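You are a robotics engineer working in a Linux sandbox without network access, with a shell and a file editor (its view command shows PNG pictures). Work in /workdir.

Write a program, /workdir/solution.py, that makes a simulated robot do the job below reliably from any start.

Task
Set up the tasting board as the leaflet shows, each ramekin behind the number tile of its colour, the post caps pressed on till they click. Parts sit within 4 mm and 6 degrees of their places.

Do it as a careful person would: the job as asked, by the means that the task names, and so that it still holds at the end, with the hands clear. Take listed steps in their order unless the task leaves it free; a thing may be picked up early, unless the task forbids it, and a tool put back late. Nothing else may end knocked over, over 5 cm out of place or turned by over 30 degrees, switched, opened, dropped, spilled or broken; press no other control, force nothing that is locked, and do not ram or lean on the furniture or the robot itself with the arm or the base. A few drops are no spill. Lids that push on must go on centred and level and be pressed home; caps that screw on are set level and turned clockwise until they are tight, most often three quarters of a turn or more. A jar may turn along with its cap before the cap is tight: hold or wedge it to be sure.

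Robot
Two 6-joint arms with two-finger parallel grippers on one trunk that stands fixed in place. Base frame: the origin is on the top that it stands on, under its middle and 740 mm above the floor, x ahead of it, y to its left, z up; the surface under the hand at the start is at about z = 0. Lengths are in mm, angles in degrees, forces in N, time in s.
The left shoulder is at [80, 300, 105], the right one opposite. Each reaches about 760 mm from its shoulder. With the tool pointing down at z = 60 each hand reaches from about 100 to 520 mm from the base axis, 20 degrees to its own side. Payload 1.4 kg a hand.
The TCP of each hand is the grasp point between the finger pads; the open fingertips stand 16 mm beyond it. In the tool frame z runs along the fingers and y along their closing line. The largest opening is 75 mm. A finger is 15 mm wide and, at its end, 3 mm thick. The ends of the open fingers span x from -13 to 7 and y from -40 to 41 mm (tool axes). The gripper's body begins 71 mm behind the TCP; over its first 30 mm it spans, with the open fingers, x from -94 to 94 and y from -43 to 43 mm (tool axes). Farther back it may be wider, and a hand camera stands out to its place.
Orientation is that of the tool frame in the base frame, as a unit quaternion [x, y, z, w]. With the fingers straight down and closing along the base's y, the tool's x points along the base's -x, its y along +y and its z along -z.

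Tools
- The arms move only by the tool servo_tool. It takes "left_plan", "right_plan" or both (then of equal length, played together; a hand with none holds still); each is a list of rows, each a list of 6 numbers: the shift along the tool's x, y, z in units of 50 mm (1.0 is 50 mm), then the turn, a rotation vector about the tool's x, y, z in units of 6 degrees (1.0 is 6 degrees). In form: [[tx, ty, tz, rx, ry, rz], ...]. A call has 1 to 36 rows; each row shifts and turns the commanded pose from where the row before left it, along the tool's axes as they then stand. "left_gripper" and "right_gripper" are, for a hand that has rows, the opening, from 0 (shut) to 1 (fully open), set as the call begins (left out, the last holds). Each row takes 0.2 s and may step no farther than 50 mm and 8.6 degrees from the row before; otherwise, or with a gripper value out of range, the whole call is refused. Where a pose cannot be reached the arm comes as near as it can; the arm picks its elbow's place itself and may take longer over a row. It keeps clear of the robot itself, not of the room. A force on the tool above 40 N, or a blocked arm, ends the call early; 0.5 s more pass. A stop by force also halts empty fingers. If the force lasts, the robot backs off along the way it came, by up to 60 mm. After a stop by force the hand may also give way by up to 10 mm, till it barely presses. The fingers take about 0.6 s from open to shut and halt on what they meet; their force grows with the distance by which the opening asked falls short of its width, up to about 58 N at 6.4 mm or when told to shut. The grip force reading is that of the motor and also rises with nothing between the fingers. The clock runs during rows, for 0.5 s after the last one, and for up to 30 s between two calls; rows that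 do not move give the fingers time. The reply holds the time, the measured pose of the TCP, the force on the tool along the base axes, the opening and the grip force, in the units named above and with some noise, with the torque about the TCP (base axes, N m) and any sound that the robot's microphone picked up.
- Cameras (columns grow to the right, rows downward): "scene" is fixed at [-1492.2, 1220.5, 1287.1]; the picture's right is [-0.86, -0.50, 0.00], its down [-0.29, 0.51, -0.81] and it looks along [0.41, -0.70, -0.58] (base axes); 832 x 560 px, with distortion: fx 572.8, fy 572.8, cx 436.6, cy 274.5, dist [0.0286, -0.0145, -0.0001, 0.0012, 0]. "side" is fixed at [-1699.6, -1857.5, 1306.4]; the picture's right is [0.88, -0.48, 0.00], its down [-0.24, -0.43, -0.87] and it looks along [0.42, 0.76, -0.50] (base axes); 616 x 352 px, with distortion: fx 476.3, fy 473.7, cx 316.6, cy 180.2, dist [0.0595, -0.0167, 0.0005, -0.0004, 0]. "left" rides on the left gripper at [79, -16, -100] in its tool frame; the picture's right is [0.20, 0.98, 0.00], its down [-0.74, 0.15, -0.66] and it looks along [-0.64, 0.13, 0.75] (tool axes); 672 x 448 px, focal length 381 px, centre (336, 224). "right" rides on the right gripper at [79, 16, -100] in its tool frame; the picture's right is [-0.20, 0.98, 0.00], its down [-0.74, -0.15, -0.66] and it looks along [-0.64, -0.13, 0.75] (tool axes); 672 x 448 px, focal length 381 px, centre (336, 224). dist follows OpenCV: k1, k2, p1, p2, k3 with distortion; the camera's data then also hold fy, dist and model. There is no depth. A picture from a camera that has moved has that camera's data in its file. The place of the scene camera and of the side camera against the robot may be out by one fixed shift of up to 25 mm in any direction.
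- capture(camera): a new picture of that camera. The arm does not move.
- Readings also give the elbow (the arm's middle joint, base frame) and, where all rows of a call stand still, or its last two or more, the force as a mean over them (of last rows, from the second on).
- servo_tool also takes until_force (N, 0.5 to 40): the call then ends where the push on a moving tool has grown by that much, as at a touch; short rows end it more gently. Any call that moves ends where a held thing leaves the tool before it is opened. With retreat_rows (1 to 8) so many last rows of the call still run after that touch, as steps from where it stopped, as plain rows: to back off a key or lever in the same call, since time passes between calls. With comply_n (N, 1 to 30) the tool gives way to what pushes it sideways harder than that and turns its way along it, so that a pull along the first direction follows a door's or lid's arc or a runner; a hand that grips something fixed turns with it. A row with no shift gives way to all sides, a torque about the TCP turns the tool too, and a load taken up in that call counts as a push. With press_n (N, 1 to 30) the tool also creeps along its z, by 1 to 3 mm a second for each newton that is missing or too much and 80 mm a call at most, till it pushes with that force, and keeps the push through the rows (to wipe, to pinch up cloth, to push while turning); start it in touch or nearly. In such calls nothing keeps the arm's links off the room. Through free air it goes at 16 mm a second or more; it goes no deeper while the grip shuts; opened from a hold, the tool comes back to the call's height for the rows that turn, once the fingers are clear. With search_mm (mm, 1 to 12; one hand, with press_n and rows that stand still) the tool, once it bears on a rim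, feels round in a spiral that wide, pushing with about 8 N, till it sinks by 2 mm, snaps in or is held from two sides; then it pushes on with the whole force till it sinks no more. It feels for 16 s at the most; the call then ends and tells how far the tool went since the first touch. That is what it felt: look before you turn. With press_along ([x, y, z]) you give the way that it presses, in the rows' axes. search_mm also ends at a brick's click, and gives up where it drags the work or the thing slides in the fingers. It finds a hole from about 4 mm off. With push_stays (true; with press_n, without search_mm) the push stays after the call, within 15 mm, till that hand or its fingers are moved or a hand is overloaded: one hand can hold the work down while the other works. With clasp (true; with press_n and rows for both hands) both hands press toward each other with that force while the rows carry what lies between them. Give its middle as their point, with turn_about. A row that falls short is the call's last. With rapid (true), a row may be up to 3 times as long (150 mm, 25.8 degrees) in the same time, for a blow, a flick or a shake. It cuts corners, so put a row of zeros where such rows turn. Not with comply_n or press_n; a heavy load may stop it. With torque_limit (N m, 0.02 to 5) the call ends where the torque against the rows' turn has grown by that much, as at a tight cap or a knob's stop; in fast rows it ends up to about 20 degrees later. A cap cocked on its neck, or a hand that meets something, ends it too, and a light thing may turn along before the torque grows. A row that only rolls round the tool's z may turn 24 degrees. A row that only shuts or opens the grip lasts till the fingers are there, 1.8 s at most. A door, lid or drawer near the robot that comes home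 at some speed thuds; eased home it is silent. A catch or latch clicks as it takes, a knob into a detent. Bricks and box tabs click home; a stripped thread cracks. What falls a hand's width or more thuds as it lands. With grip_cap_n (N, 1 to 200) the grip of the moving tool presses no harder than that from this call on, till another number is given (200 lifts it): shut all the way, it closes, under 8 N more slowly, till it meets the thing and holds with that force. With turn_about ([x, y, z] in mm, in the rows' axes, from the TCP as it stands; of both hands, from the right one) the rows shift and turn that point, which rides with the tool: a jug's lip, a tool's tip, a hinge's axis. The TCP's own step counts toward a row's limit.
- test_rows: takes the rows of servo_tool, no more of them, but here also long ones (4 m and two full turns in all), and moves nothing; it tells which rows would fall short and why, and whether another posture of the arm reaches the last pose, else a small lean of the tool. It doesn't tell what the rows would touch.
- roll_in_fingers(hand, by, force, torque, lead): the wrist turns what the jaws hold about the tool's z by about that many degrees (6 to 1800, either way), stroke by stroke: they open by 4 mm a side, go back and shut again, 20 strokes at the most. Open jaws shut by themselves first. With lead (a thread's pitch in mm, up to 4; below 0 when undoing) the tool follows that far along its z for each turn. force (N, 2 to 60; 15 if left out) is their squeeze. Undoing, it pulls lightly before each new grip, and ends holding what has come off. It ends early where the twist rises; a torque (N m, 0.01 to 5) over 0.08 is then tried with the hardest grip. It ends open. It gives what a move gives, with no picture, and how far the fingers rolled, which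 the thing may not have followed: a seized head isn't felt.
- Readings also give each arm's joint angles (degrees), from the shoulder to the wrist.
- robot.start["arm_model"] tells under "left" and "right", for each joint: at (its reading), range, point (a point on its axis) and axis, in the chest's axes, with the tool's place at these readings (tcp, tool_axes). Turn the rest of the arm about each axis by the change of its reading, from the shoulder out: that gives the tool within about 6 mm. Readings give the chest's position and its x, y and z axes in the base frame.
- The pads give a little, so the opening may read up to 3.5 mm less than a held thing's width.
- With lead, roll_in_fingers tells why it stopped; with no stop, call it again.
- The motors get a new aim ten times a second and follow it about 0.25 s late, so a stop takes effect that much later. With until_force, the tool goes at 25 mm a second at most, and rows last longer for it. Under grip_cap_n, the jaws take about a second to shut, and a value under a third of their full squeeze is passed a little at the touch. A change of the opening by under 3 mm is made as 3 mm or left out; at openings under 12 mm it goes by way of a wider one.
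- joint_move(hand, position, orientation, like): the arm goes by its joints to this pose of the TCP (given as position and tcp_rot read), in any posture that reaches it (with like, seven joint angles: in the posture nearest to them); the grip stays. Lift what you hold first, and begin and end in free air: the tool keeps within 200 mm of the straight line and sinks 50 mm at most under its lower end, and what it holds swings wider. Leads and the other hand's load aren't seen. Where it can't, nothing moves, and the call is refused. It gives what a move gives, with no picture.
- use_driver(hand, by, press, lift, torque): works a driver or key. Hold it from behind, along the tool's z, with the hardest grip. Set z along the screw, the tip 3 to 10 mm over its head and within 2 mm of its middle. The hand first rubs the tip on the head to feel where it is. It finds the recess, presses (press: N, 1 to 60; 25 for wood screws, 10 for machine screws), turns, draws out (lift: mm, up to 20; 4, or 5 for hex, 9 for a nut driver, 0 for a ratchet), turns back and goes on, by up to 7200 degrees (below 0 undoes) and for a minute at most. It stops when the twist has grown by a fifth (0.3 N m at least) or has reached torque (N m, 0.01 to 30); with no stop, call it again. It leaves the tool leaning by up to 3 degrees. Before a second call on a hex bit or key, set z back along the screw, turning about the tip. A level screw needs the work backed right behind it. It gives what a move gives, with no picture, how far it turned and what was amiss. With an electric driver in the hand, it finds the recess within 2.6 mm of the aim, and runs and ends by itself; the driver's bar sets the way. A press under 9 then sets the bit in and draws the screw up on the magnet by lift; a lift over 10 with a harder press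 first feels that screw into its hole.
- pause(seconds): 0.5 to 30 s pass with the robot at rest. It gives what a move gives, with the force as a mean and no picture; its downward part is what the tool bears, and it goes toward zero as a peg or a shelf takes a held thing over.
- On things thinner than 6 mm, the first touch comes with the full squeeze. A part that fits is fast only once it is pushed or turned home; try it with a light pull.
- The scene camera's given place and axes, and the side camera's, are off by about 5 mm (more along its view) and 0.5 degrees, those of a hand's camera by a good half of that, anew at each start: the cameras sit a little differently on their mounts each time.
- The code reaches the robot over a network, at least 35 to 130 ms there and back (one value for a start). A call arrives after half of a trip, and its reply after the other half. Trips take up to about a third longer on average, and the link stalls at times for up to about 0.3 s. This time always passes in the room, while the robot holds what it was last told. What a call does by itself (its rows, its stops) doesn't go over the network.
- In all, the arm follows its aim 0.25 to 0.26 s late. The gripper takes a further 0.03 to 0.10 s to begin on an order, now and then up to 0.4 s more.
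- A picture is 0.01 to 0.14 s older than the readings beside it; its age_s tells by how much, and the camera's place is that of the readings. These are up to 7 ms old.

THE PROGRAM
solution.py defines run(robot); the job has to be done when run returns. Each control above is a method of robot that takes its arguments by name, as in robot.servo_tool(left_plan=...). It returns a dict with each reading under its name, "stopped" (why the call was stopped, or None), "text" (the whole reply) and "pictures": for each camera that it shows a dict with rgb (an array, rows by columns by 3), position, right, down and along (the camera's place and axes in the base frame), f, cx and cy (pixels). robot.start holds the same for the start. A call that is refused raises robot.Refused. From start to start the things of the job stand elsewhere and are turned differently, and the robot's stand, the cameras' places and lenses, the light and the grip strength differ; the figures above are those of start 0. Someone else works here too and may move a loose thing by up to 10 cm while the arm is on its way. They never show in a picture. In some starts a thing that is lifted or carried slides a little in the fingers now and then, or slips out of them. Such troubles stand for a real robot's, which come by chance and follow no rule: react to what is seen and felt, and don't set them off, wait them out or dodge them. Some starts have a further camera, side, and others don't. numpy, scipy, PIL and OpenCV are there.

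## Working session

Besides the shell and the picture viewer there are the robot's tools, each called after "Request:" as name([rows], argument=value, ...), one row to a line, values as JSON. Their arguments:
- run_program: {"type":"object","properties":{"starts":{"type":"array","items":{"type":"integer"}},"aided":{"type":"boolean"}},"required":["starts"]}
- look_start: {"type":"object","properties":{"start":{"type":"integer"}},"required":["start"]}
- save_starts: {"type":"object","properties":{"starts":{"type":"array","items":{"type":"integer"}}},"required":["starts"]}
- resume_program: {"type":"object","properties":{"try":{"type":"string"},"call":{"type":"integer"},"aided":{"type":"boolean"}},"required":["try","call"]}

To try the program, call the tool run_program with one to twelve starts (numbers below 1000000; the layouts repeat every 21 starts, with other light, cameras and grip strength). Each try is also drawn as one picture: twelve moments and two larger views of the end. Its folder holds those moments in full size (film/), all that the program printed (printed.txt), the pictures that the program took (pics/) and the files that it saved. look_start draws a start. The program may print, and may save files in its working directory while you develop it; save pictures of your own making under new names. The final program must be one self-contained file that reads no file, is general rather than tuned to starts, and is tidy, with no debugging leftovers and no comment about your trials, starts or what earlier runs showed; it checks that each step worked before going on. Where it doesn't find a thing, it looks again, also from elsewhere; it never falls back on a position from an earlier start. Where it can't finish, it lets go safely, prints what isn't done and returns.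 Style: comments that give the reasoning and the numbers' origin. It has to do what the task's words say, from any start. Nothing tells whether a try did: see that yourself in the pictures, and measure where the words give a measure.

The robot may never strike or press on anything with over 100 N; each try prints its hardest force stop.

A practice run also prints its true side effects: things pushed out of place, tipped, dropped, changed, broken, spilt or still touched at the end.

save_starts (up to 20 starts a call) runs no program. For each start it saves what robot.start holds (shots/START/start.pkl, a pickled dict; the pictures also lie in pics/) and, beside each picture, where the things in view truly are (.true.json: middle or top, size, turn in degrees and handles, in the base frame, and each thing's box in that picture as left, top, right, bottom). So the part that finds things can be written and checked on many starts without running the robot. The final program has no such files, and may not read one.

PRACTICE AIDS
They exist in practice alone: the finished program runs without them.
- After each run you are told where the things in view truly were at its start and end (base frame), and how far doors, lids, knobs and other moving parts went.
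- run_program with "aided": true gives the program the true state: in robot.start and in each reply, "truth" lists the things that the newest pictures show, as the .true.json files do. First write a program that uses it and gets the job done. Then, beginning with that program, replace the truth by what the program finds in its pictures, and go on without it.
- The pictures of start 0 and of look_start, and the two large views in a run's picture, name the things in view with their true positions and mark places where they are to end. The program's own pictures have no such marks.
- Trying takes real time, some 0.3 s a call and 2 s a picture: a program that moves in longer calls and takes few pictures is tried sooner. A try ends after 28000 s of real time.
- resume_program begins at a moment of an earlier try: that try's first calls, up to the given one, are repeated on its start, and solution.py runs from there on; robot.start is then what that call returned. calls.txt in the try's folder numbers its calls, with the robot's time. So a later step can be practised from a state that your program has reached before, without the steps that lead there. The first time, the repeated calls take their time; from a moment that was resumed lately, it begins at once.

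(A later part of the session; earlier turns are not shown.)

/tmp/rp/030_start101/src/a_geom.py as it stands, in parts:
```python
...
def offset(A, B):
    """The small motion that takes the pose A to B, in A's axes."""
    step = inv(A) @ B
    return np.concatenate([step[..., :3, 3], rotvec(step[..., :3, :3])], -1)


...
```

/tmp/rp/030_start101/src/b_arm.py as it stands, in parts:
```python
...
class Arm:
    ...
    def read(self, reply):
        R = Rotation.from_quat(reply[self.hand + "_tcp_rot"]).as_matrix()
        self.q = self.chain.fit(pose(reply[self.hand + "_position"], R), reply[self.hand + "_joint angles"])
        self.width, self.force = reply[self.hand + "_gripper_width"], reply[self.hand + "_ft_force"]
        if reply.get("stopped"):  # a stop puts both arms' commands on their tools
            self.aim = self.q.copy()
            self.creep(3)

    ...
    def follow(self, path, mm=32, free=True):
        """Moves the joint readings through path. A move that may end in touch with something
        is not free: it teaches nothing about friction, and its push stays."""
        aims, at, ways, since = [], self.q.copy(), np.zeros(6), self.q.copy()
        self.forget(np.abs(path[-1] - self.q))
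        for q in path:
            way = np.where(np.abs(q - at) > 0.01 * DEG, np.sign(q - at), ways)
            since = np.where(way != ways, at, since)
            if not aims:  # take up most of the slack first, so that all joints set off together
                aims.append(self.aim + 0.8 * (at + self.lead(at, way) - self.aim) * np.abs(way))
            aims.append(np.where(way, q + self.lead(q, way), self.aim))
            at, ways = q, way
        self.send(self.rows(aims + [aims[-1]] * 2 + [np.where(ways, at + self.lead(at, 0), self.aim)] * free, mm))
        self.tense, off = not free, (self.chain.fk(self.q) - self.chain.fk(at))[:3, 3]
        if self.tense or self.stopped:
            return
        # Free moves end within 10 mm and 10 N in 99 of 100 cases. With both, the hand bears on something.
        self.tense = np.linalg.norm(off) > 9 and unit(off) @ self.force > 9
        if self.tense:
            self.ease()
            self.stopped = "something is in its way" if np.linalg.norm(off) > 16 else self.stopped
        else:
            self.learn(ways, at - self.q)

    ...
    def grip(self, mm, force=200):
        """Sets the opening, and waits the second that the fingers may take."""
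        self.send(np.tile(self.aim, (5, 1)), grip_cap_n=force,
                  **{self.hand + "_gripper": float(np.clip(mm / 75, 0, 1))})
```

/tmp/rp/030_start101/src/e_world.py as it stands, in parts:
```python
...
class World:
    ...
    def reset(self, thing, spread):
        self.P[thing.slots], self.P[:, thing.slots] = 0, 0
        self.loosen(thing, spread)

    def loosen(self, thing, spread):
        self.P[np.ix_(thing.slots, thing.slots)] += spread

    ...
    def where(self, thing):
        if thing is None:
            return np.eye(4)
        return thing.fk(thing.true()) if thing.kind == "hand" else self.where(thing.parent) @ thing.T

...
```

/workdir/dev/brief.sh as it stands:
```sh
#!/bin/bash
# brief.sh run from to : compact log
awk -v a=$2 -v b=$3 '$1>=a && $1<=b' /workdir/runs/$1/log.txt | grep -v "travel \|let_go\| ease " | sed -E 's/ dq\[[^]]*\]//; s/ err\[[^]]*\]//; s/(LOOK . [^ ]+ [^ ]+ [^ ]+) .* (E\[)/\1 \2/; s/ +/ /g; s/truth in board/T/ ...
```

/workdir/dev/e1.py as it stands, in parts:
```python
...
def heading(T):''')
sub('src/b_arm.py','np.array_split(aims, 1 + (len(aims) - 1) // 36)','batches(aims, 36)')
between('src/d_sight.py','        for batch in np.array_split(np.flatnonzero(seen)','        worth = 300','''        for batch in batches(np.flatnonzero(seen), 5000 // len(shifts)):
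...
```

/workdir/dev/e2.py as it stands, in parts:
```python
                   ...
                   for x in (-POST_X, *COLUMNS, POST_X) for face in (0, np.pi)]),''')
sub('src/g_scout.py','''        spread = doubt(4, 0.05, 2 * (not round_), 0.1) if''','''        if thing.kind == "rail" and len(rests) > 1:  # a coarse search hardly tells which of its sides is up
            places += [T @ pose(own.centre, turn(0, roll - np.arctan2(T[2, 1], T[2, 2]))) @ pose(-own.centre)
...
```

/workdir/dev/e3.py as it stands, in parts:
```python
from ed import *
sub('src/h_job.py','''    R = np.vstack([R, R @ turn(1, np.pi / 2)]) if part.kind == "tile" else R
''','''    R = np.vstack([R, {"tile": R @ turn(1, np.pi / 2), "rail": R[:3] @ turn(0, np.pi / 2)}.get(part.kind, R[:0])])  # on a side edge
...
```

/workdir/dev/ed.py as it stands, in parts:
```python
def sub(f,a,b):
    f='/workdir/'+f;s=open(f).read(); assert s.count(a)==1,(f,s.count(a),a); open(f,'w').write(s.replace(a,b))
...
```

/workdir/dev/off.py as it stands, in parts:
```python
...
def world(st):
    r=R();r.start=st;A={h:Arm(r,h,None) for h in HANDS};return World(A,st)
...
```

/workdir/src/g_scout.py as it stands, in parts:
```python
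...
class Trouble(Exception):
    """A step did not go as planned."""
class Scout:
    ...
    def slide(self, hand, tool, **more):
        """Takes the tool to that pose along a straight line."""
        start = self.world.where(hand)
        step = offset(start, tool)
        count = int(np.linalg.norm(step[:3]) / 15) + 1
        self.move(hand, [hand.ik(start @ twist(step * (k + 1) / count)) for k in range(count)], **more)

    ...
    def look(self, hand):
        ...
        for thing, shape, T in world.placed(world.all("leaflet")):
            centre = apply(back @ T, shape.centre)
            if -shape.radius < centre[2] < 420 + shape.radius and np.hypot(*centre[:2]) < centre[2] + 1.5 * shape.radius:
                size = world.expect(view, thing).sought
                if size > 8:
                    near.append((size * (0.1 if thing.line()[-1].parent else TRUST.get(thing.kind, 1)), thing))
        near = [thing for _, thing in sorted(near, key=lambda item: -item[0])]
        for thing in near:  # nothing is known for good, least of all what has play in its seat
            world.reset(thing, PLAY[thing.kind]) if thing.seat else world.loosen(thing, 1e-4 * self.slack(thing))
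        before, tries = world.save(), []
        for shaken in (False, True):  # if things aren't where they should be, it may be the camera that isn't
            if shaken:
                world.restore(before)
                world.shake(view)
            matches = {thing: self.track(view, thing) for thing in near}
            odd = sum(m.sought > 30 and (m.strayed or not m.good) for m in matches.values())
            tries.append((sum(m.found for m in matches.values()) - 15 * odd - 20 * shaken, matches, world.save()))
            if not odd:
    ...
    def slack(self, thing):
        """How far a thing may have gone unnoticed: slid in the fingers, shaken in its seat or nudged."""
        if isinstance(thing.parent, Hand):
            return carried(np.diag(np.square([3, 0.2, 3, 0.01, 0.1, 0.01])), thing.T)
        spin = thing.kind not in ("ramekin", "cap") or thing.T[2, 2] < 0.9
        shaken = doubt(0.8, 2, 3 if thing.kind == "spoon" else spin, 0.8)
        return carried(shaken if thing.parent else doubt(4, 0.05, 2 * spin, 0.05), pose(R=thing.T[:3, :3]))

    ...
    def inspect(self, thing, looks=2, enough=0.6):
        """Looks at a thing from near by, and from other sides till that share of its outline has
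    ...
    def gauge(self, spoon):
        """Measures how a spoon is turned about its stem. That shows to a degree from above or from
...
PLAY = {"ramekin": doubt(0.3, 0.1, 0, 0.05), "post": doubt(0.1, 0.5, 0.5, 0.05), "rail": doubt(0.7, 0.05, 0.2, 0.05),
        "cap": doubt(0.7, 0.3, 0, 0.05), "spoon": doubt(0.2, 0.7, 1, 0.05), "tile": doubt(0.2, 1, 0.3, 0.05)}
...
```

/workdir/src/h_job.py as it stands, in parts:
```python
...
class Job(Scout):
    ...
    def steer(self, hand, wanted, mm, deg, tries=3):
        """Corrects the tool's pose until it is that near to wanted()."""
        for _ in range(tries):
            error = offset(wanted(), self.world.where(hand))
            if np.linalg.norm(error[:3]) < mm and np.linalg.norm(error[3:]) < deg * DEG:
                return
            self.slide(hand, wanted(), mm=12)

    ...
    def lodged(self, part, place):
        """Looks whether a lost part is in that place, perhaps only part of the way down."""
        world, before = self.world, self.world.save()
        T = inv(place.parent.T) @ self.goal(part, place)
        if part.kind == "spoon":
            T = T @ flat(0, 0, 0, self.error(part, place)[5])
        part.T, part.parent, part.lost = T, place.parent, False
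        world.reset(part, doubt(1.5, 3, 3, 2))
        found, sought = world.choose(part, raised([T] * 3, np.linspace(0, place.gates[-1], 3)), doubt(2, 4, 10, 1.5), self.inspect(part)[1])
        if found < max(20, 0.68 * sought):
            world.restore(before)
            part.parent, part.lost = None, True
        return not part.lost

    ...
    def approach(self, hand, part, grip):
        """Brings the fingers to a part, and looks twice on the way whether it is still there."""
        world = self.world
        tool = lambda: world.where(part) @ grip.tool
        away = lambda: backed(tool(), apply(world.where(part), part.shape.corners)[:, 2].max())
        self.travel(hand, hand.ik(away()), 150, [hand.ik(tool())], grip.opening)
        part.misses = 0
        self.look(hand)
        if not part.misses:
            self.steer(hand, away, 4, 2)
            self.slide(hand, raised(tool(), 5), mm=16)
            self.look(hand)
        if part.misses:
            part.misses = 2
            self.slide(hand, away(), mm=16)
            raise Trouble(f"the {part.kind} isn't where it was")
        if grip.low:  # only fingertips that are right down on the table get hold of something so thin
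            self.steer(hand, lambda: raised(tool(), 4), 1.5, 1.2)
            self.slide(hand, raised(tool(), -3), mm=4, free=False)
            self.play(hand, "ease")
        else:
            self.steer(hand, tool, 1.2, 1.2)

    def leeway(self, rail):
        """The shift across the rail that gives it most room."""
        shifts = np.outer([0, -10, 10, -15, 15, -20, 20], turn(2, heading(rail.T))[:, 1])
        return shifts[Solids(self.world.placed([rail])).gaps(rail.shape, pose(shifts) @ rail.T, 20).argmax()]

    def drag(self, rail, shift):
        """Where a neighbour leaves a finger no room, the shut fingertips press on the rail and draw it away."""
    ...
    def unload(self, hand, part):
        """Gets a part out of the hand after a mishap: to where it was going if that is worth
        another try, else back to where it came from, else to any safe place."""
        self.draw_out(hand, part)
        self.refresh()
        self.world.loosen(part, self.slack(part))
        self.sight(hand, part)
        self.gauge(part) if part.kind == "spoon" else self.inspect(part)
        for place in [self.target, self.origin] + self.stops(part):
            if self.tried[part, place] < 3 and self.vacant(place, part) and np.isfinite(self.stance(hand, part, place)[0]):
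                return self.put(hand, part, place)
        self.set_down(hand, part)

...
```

```bash
cd /workdir && bash dev/brief.sh 031_start116 668 700 220; echo; bash dev/brief.sh 031_start114 86 122 170
```

```text
668 l grip (55,) -> 54.7 F [-2 1 1] E[-0.00 0.00 -0.00 | -0.00 -0.00 -0.00]
669 l follow n3 F [0 0 1] E[-0.00 0.00 -0.00 | -0.00 -0.00 -0.00]
670 LOOK l board:115/136 tile1:80/84 tile3:76/80 E[0.03 -0.05 -0.00 | -0.62 0.19 0.01] sig[0.21 0.15 0.12]
670 T [ 38.16 -56.16 32. ] yaw 0.0 est [ 38.09 -55.86 31.95]
670 check_colours tile
671 l follow n3 F [ 4 -3 3] 
672 LOOK l rail:79/87 spoon:70/80 spoonS:69/73 board:79/89 spoon:47/61 spoon:38/57 cap:53/55 tile2:48/50 tile3:51/51 tile1:44/45 ramekin1:74/104 post:30/31 ramekin2:68/95 cap:27/27 spoon:25/33 ramekin3:54/71 ramekin0:44/
672 inspect tile0
673 l follow n3 F [-1 0 -1] 
674 LOOK l tileS:87/104 tile0:51/69 spoon:51/63 tile1:51/51 rail:39/43 tile3:31/33 board:37/38 tile2:38/38 spoon:37/44 post:33/38 ramekin1:60/69~ ramekin2:52/65 ramekin3:50/60~ cap:18/18 ramekin0:51/61~ 
674 inspect -> 0.74
674 ==== PLAN tile t=1345 real=2822 wait=2732 pics=163
674 review
674 gauge spoon
675 l follow n3 F [ 2 -1 1] 
676 LOOK l spoon:76/90 tile2:75/81 tile3:72/75 spoon:57/64 tileS:51/70 tile1:66/69 rail:59/62 board:34/34 ramekin2:71/88 ramekin1:68/89 spoon:23/25 ramekin3:57/75 spoon:14/15 
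676 TRUE spoon [-38.99 52.25 81. ] yaw 2.0 tilt 0 est [-39.3 52.23 81.44] 2.0 axis [-0.01 -0. 1. ]
676 gauge spoon
677 l follow n3 F [-1 0 0] 
678 LOOK l spoon:69/86 spoonS:65/75 rail:68/73 postS:56/70 tile3:62/65 spoon:58/66 spoon:46/57 cap:41/53 spoon:42/50 post:28/34 board:30/31~ ramekin2:52/66 ramekin3:56/67 cap:14/15 tile2:12/12 ramekin1:24/31 
678 TRUE spoon [-113.93 50.8 81. ] yaw 1.0 tilt 0 est [-113.69 51. 81.13] 0.9 axis [-0.01 -0.01 1. ]
678 gauge spoon
679 l follow n5 F [ 0 -1 0] 
680 LOOK l spoon:95/116 spoon:87/100 spoonS:66/71 rail:69/70 cap:57/59 post:13/13 
680 TRUE spoon [113.2 51.59 81. ] yaw 1.0 tilt 0 est [114.39 51.73 81.33] 0.7 axis [0.01 0. 1. ]
680 gauge spoon
681 l follow n3 F [-8 2 -7] 
682 LOOK l postS:74/88 spoonS:80/87 spoon:61/67 rail:60/64 spoon:49/55 post:24/25 cap:24/24 spoon:23/24 board:9/9! 
682 TRUE spoon [36.51 51.53 81. ] yaw 0.0 tilt 0 est [37.04 51.41 81.43] -0.0 axis [-0.01 -0.01 1. ]
682 inspect tile0 3
683 l follow n3 F [ 0 0 -1] 
684 LOOK l board:97/121 rail:64/77 tileS:43/65 tile0:55/64 post:49/52 spoon:41/50 tile1:45/45 tile2:36/37 tile3:32/33 spoon:25/27 spoon:16/24 ramekin0:54/69 ramekin2:50/63 ramekin3:46/59 cap:15/17 ramekin1:53/57 
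684 inspect -> 0.86
684 inspect tile3
685 l follow n5 F [-2 1 -1] 
686 LOOK l spoonS:66/73 postS:61/70 tileS:55/65 tile2:50/61 tile3:45/49 board:34/41 ramekin3:32/36~ 
686 inspect -> 0.92
686 review -> False
686 check_colours ramekin
687 l follow n3 F [ 0 2 -3] 
688 LOOK l board:86/103 rail:74/80 tile0:66/80 spoon:64/72 tile2:55/61 tile1:62/62 tile3:46/47 post:26/41 post:30/40 spoon:38/44 spoon:32/39 spoon:38/40 cap:37/39 cap:25/37 postS:27/36 ramekin1:89/104 ramekin2:70/102 ram
688 ==== PLAN ramekin t=1378 real=2865 wait=2772 pics=170
688 ==== PLAN post t=1378 real=2865 wait=2772 pics=170
688 ==== PLAN rail t=1378 real=2865 wait=2772 pics=170
688 ==== PLAN cap t=1378 real=2865 wait=2772 pics=170
688 ==== PLAN spoon t=1378 real=2865 wait=2772 pics=170
688 ==== PLAN tile t=1378 real=2865 wait=2772 pics=170
688 take right tile3 grip(w40 p10)
688 make_room left
689 l follow n1 F [ 0 -1 0] 
690 r follow n5 F [1 1 0] 
691 LOOK r board:80/102 tile2:85/85 postS:67/73 tile3:59/66~ rail:61/65 cap:47/50 post:45/49 spoon:38/39 spoon:31/31 ramekin3:61/82 ramekin2:46/62 ramekin1:34/44 
692 r follow n1 F [2 0 0] 
693 r follow n2 F [3 2 0] 
694 LOOK r board:71/86 tile2:86/89 postS:72/74 tile3:52/69 rail:56/61 post:44/48 spoon:23/25 ramekin3:60/75 spoon:18/21 ramekin2:42/51~ ramekin1:17/25 
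695 r follow n1 F [2 1 0] 
696 r follow n1 F [-1 -1 0] 
697 r grip (0, 60) -> 39.1 F [0 0 0] 
697 put right tile3 at[114. -56. 14.]
698 r follow n2 F [ 0 0 -6] E[0.08 1.11 22.73 | 10.55 -0.03 -1.11]
700 r follow n3 F [-1 -1 0] E[-0.22 0.27 21.44 | -0.05 -0.07 0.01]

 86 l follow n1 F [-2 -1 0] 
 87 l grip (0, 60) -> 52.1 F [-1 -1 0] 
 87 put left ramekin2 at[38. -6. 16.]
 88 l follow n1 F [-1 0 -5] E[29.40 366.29 -8.84 | -0.15 0.85 0.00]
 90 l follow n5 F [2 0 0] E[-0.74 -0.61 17.29 | -0.07 0.46 -0.00]
 91 LOOK l board:136/148 post:89/100 postS:56/57 E[-0.89 -2.14 17.55 | -0.19 0.68 -0.00] sig[0.3 0.22 0.25]
 91 T [38. -8.77 51. ] yaw -57.0 est [38.42 -8.15 50.6 ]
 92 l follow n1 F [ 1 -1 1] E[-0.42 -0.54 17.46 | 0.25 0.60 0.00]
 93 LOOK l board:138/147 post:88/100 postS:55/57 E[0.21 0.11 17.83 | 0.40 0.48 0.00] sig[0.27 0.21 0.23]
 93 T [38.45 -6.82 51. ] yaw -57.0 est [38.31 -5.83 50.88]
 94 l follow n1 F [ 5 -4 2] E[3.89 0.79 18.42 | 0.46 -0.31 -0.00]
 95 l follow n1 F [-1 1 -1] E[1.20 0.18 18.09 | 0.29 0.23 -0.00]
 95 peck left ramekin2 at[38. -6. 16.] 8
 96 l follow n1 F [-4 2 1] E[-1.35 0.19 2.28 | 0.02 2.13 -0.00]
 96 peck -> True
 97 l follow n1 F [10 -7 4] E[-1.10 0.26 3.73 | -0.36 0.13 0.00]
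 98 l push 4 F [-6 3 5] E[-2.18 0.11 1.48 | -0.26 0.25 0.00]
100 LOOK l board:142/151 post:74/84 postS:49/53 E[-0.78 0.27 4.12 | -0.19 -0.40 0.00] sig[0.34 0.22 0.23]
100 T [37.25 -7.57 37. ] yaw -56.0 est [37.06 -6.18 37.17]
100 TROUBLE the ramekin doesn't go all the way down
100 MISHAP the ramekin doesn't go all the way down
101 l grip (0, 60) -> 52.1 F [-3 1 2] 
101 unload left ramekin2
102 l follow n2 F [-1 0 -6] 
104 LOOK l board:142/149 post:79/100 postS:51/54 ramekin1:67/85 ramekin2:96/116 
104 inspect ramekin2
105 r follow n3 F [-1 -2 -2] 
106 LOOK r board:183/199(s17) tile0:72/105 rail:78/88 tile2:63/87 tileS:59/72 tile3:55/61 cap:55/55 ramekin3:62/72 ramekin1:13/26! ramekin0:22/33 ramekin2:54/64 
106 inspect -> 0.85
106 put left ramekin2 at[38. -6. 16.]
107 l follow n1 F [ 1 -2 1] E[-2.17 1.62 18.71 | -0.04 0.62 0.00]
108 LOOK l board:141/151 post:76/91 postS:51/54 E[-2.50 2.93 18.72 | 0.19 0.72 -0.00] sig[0.28 0.18 0.23]
108 T [34.78 -4.95 52. ] yaw -56.0 est [34.57 -4.68 51.76]
109 l follow n1 F [ 6 -5 2] E[0.79 1.17 19.26 | -0.45 -0.04 -0.00]
110 LOOK l board:136/148 post:84/99 postS:56/58 E[1.30 1.09 19.37 | -0.38 -0.08 -0.00] sig[0.28 0.22 0.24]
110 T [38.9 -4.88 52. ] yaw -56.0 est [38.5 -4.32 52.42]
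111 l follow n1 F [ 0 0 -1] E[4.64 0.97 19.68 | -0.34 -0.75 -0.00]
112 l follow n1 F [ 5 -3 1] E[2.82 0.53 19.23 | -0.40 -0.35 -0.00]
113 l follow n1 F [ 0 -1 0] E[1.74 -0.11 18.15 | -0.54 -0.14 0.00]
113 peck left ramekin2 at[38. -6. 16.] 8
114 l follow n1 F [-4 4 1] E[-1.09 -0.65 0.11 | -0.92 2.02 -0.00]
114 peck -> True
115 l follow n1 F [12 -7 2] E[-0.89 -1.07 0.51 | -0.44 0.10 -0.00]
116 l push 4 F [ 0 -1 6] E[-2.00 0.04 -1.46 | -0.34 0.16 -0.00]
118 LOOK l board:147/152 post:88/96 postS:47/51 E[-1.16 0.05 0.41 | -0.26 -0.27 -0.00] sig[0.35 0.22 0.24]
118 T [37.48 -6.6 33. ] yaw -57.0 est [36.86 -6.49 33.46]
119 l grip (67.7,) -> 68.0 F [0 0 2] E[-0.00 0.00 -0.00 | -0.00 0.00 -0.00]
120 l follow n3 F [-2 0 -1] E[-0.00 0.00 -0.00 | -0.00 0.00 -0.00]
121 LOOK l board:177/182 postS:51/54 post:36/47 E[-0.66 0.34 -0.01 | -0.01 -0.05 0.00] sig[0.15 0.14 0.05]
121 T [37.48 -6.6 33. ] yaw -58.0 est [37.24 -6.03 33.04]
121 ==== PLAN ramekin t=230 real=524 wait=452 pics=35
121 take left ramekin3 grip(w52 p30)
122 l follow n5 F [-2 1 1] 
```

```bash
cd /workdir && grep -n "GAP\|drag\|leeway" runs/031_start110/log.txt | cut -c1-200 | head -40; bash dev/brief.sh 031_start110 158 190 170
```

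```text
142: 86 GAP 32.01741959934192
143: 86 drag rail
177:105 GAP 19.08076525690548
178:105 drag rail
211:123 GAP 13.84109732717836
212:123 drag rail
243:140 GAP 6.782970071962922
244:140 drag rail
279:159 drag rail
314:177 drag rail
347:194 drag rail
382:212 drag rail
424:235 drag rail
459:253 drag rail
158 r follow n3 F [ 0 0 -2] 
159 LOOK r board:207/211 rail:118/125 tile2:73/79 tileS:48/51 tile0:23/25 cap:25/25 ramekin1:50/56 
159 inspect -> 0.98
159 find rail
159 locate rail 0.81
159 locate -> (np.float64(0.97), array([326.68, 18.41, 0.11]))
159 TRUE rail [ -0.49 -86.14 6. ] yaw -2.0 tilt 0 est [ -0.55 -85.9 6.32] 178.7 axis [-0. -0.01 1. ]
159 at [326.57 18.42 6.1 ] axis [-0.01 0. 1. ]
159 ==== PLAN rail t=393 real=727 wait=592 pics=47
159 drag rail
159 make_room left
160 l follow n3 F [1 0 0] 
161 r follow n5 F [1 1 1] 
162 LOOK r board:149/165 tile2:72/87 tileS:58/69 rail:48/61 cap:56/56 cap:54/54 post:25/36 
163 r follow n2 F [ 0 -2 0] 
164 LOOK r board:132/138 tile2:76/91 tileS:54/63 rail:49/60 cap:57/57 cap:55/55 post:13/18 
165 r follow n1 F [0 1 0] 
166 r follow n1 F [2 1 6] 
168 r follow n4 F [6 6 1] 
170 r grip (3,) -> 1.9 F [ 1 0 -1] 
171 r follow n2 F [ 0 1 -1] 
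171 MISHAP no way is found to get every rail to its place
171 seek rail
171 find rail
172 r follow n3 F [ 1 -1 -2] 
173 LOOK r board:210/231 post:81/91 tile2:64/75 post:53/67 tileS:62/66 postS:55/65 tile0:55/57 cap:47/47 ramekin1:97/112 ramekin3:64/73 
173 locate rail 0.8
173 locate -> (np.float64(0.95), array([325.75, 18.58, 0.33]))
173 inspect rail 2 2
174 r follow n3 F [-2 -2 -2] 
175 LOOK r board:215/216 rail:123/125 post:75/85 post:55/71 ramekin0:82/102 ramekin1:47/55 ramekin2:38/45 tile2:11/11 
176 r follow n5 F [-2 -2 0] 
177 LOOK r board:218/238 rail:142/150 post:89/92 post:59/70 postS:42/45 tile3:36/41 tileS:18/20 tile0:15/16 ramekin0:30/38 ramekin1:17/18 
177 inspect -> 0.98
177 find rail
177 locate rail 0.81
177 locate -> (np.float64(0.94), array([325.94, 18.52, 0.01]))
177 TRUE rail [ -0.44 -87.14 6. ] yaw -2.0 tilt 0 est [ -0.66 -86.87 6.25] 178.8 axis [ 0. -0.01 1. ]
177 at [325.81 18.52 6.01] axis [-0.01 0. 1. ]
177 ==== PLAN rail t=449 real=823 wait=667 pics=52
177 drag rail
178 r follow n5 F [-1 -1 -2] 
179 LOOK r board:146/164 tile2:76/88 tileS:53/68 rail:55/60 cap:56/56 cap:54/54 post:25/35 
180 r follow n2 F [1 2 0] 
181 LOOK r board:135/156 tile2:77/90 tileS:55/65 rail:49/60 cap:57/57 cap:55/55 post:14/21 
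182 r follow n1 F [ 1 1 -1] 
183 r follow n1 F [2 0 5] 
185 r follow n4 F [5 7 0] 
187 r grip (3,) -> 1.9 F [0 0 0] 
188 r follow n2 F [0 1 0] 
188 MISHAP no way is found to get every rail to its place
188 seek rail
188 find rail
189 r follow n3 F [-2 -3 -2] 
190 LOOK r board:198/233 post:63/70 tile2:45/50 tileS:37/49 cap:43/43 cap:42/42 ramekin1:97/104 tile0:26/31 
190 locate rail 0.8
190 locate -> (np.float64(0.89), array([325.02, 18.68, 0.5 ]))
190 inspect rail 2 2
```

```bash
cd /workdir && cat dev/ed.py && python3 - <<'E'
import sys; sys.path.insert(0,'dev')
from ed import sub
sub('src/b_arm.py',"        # Free moves end within 10 mm and 10 N in 99 of 100 cases. With both, the hand bears on something.\n",
    "        # Friction alone may account for some 9 mm or 9 N. With more of both, the hand bears on something.\n")
sub('src/g_scout.py',"""            world.reset(thing, PLAY[thing.kind]) if thing.seat else world.loosen(thing, 1e-4 * self.slack(thing))
""","""            if thing.seat:
                world.reset(thing, PLAY[thing.kind])
            else:
                world.loosen(thing, 1e-4 * self.slack(thing))
""")
sub('src/h_job.py',"""        self.gauge(part) if part.kind == "spoon" else self.inspect(part)
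""","""        if part.kind == "spoon":
            self.gauge(part)
        else:
            self.inspect(part)
""")
sub('src/h_job.py',"""        else:
            self.steer(hand, tool, 1.2, 1.2)

""","""        else:
            self.steer(hand, tool, 1.2, 1.2)
            # Near its own body the robot may hold the arm back. Fingers that only catch a part's top may shoot it off.
            if np.linalg.norm(offset(tool(), world.where(hand))[:3]) > 3 + 2 * self.tried[part, hand, grip.name]:
                self.slide(hand, away(), mm=16)
                raise Trouble(f"the {hand.name} hand doesn't get to the {part.kind}")

""")
E
python3 dev/build.py && python3 -c "import ast;ast.parse(open('solution.py').read())" && wc solution.py && awk '{ if (length($0)>130) n++ } END {print n" lines >130"}' solution.py && grep -n -i "trial\|start [0-9]\|debug\|todo\|truth\|open(\|harness\|print(" solution.py; cat dev/par.sh 2>/dev/null || cat par.sh
```

```text
def sub(f,a,b):
    f='/workdir/'+f;s=open(f).read(); assert s.count(a)==1,(f,s.count(a),a); open(f,'w').write(s.replace(a,b))
def between(f,a,b,new):
    """replace from the start of a up to (not including) b"""
    f='/workdir/'+f;s=open(f).read(); assert s.count(a)==1,(f,s.count(a),a); i=s.index(a); j=s.index(b,i+1) if b else len(s); open(f,'w').write(s[:i]+new+s[j:])
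  2461  17191 135740 solution.py
12 lines >130
482:        todo, patches = [self.surface], []
483:        while todo:
484:            points = todo.pop()
487:                todo += np.split(points, [16 * ((len(points) + 31) // 32)])
2259:            print("A cap is down and has been pressed hard, but no click was heard.")
2452:            print("The tasting board is set up.")
2454:            print("Not in place: " + (", ".join(f"{kind} x {n}" for kind, n in left.items() if n) or "every part"), *why, sep="; ")
#!/bin/bash
export OMP_NUM_THREADS=1
(python3 $1 0 2 4 6 8 10 12 14 16 18 20 > /tmp/a.txt 2>&1 & python3 $1 1 3 5 7 9 11 13 15 17 19 > /tmp/b.txt 2>&1; wait); cat /tmp/a.txt /tmp/b.txt
```

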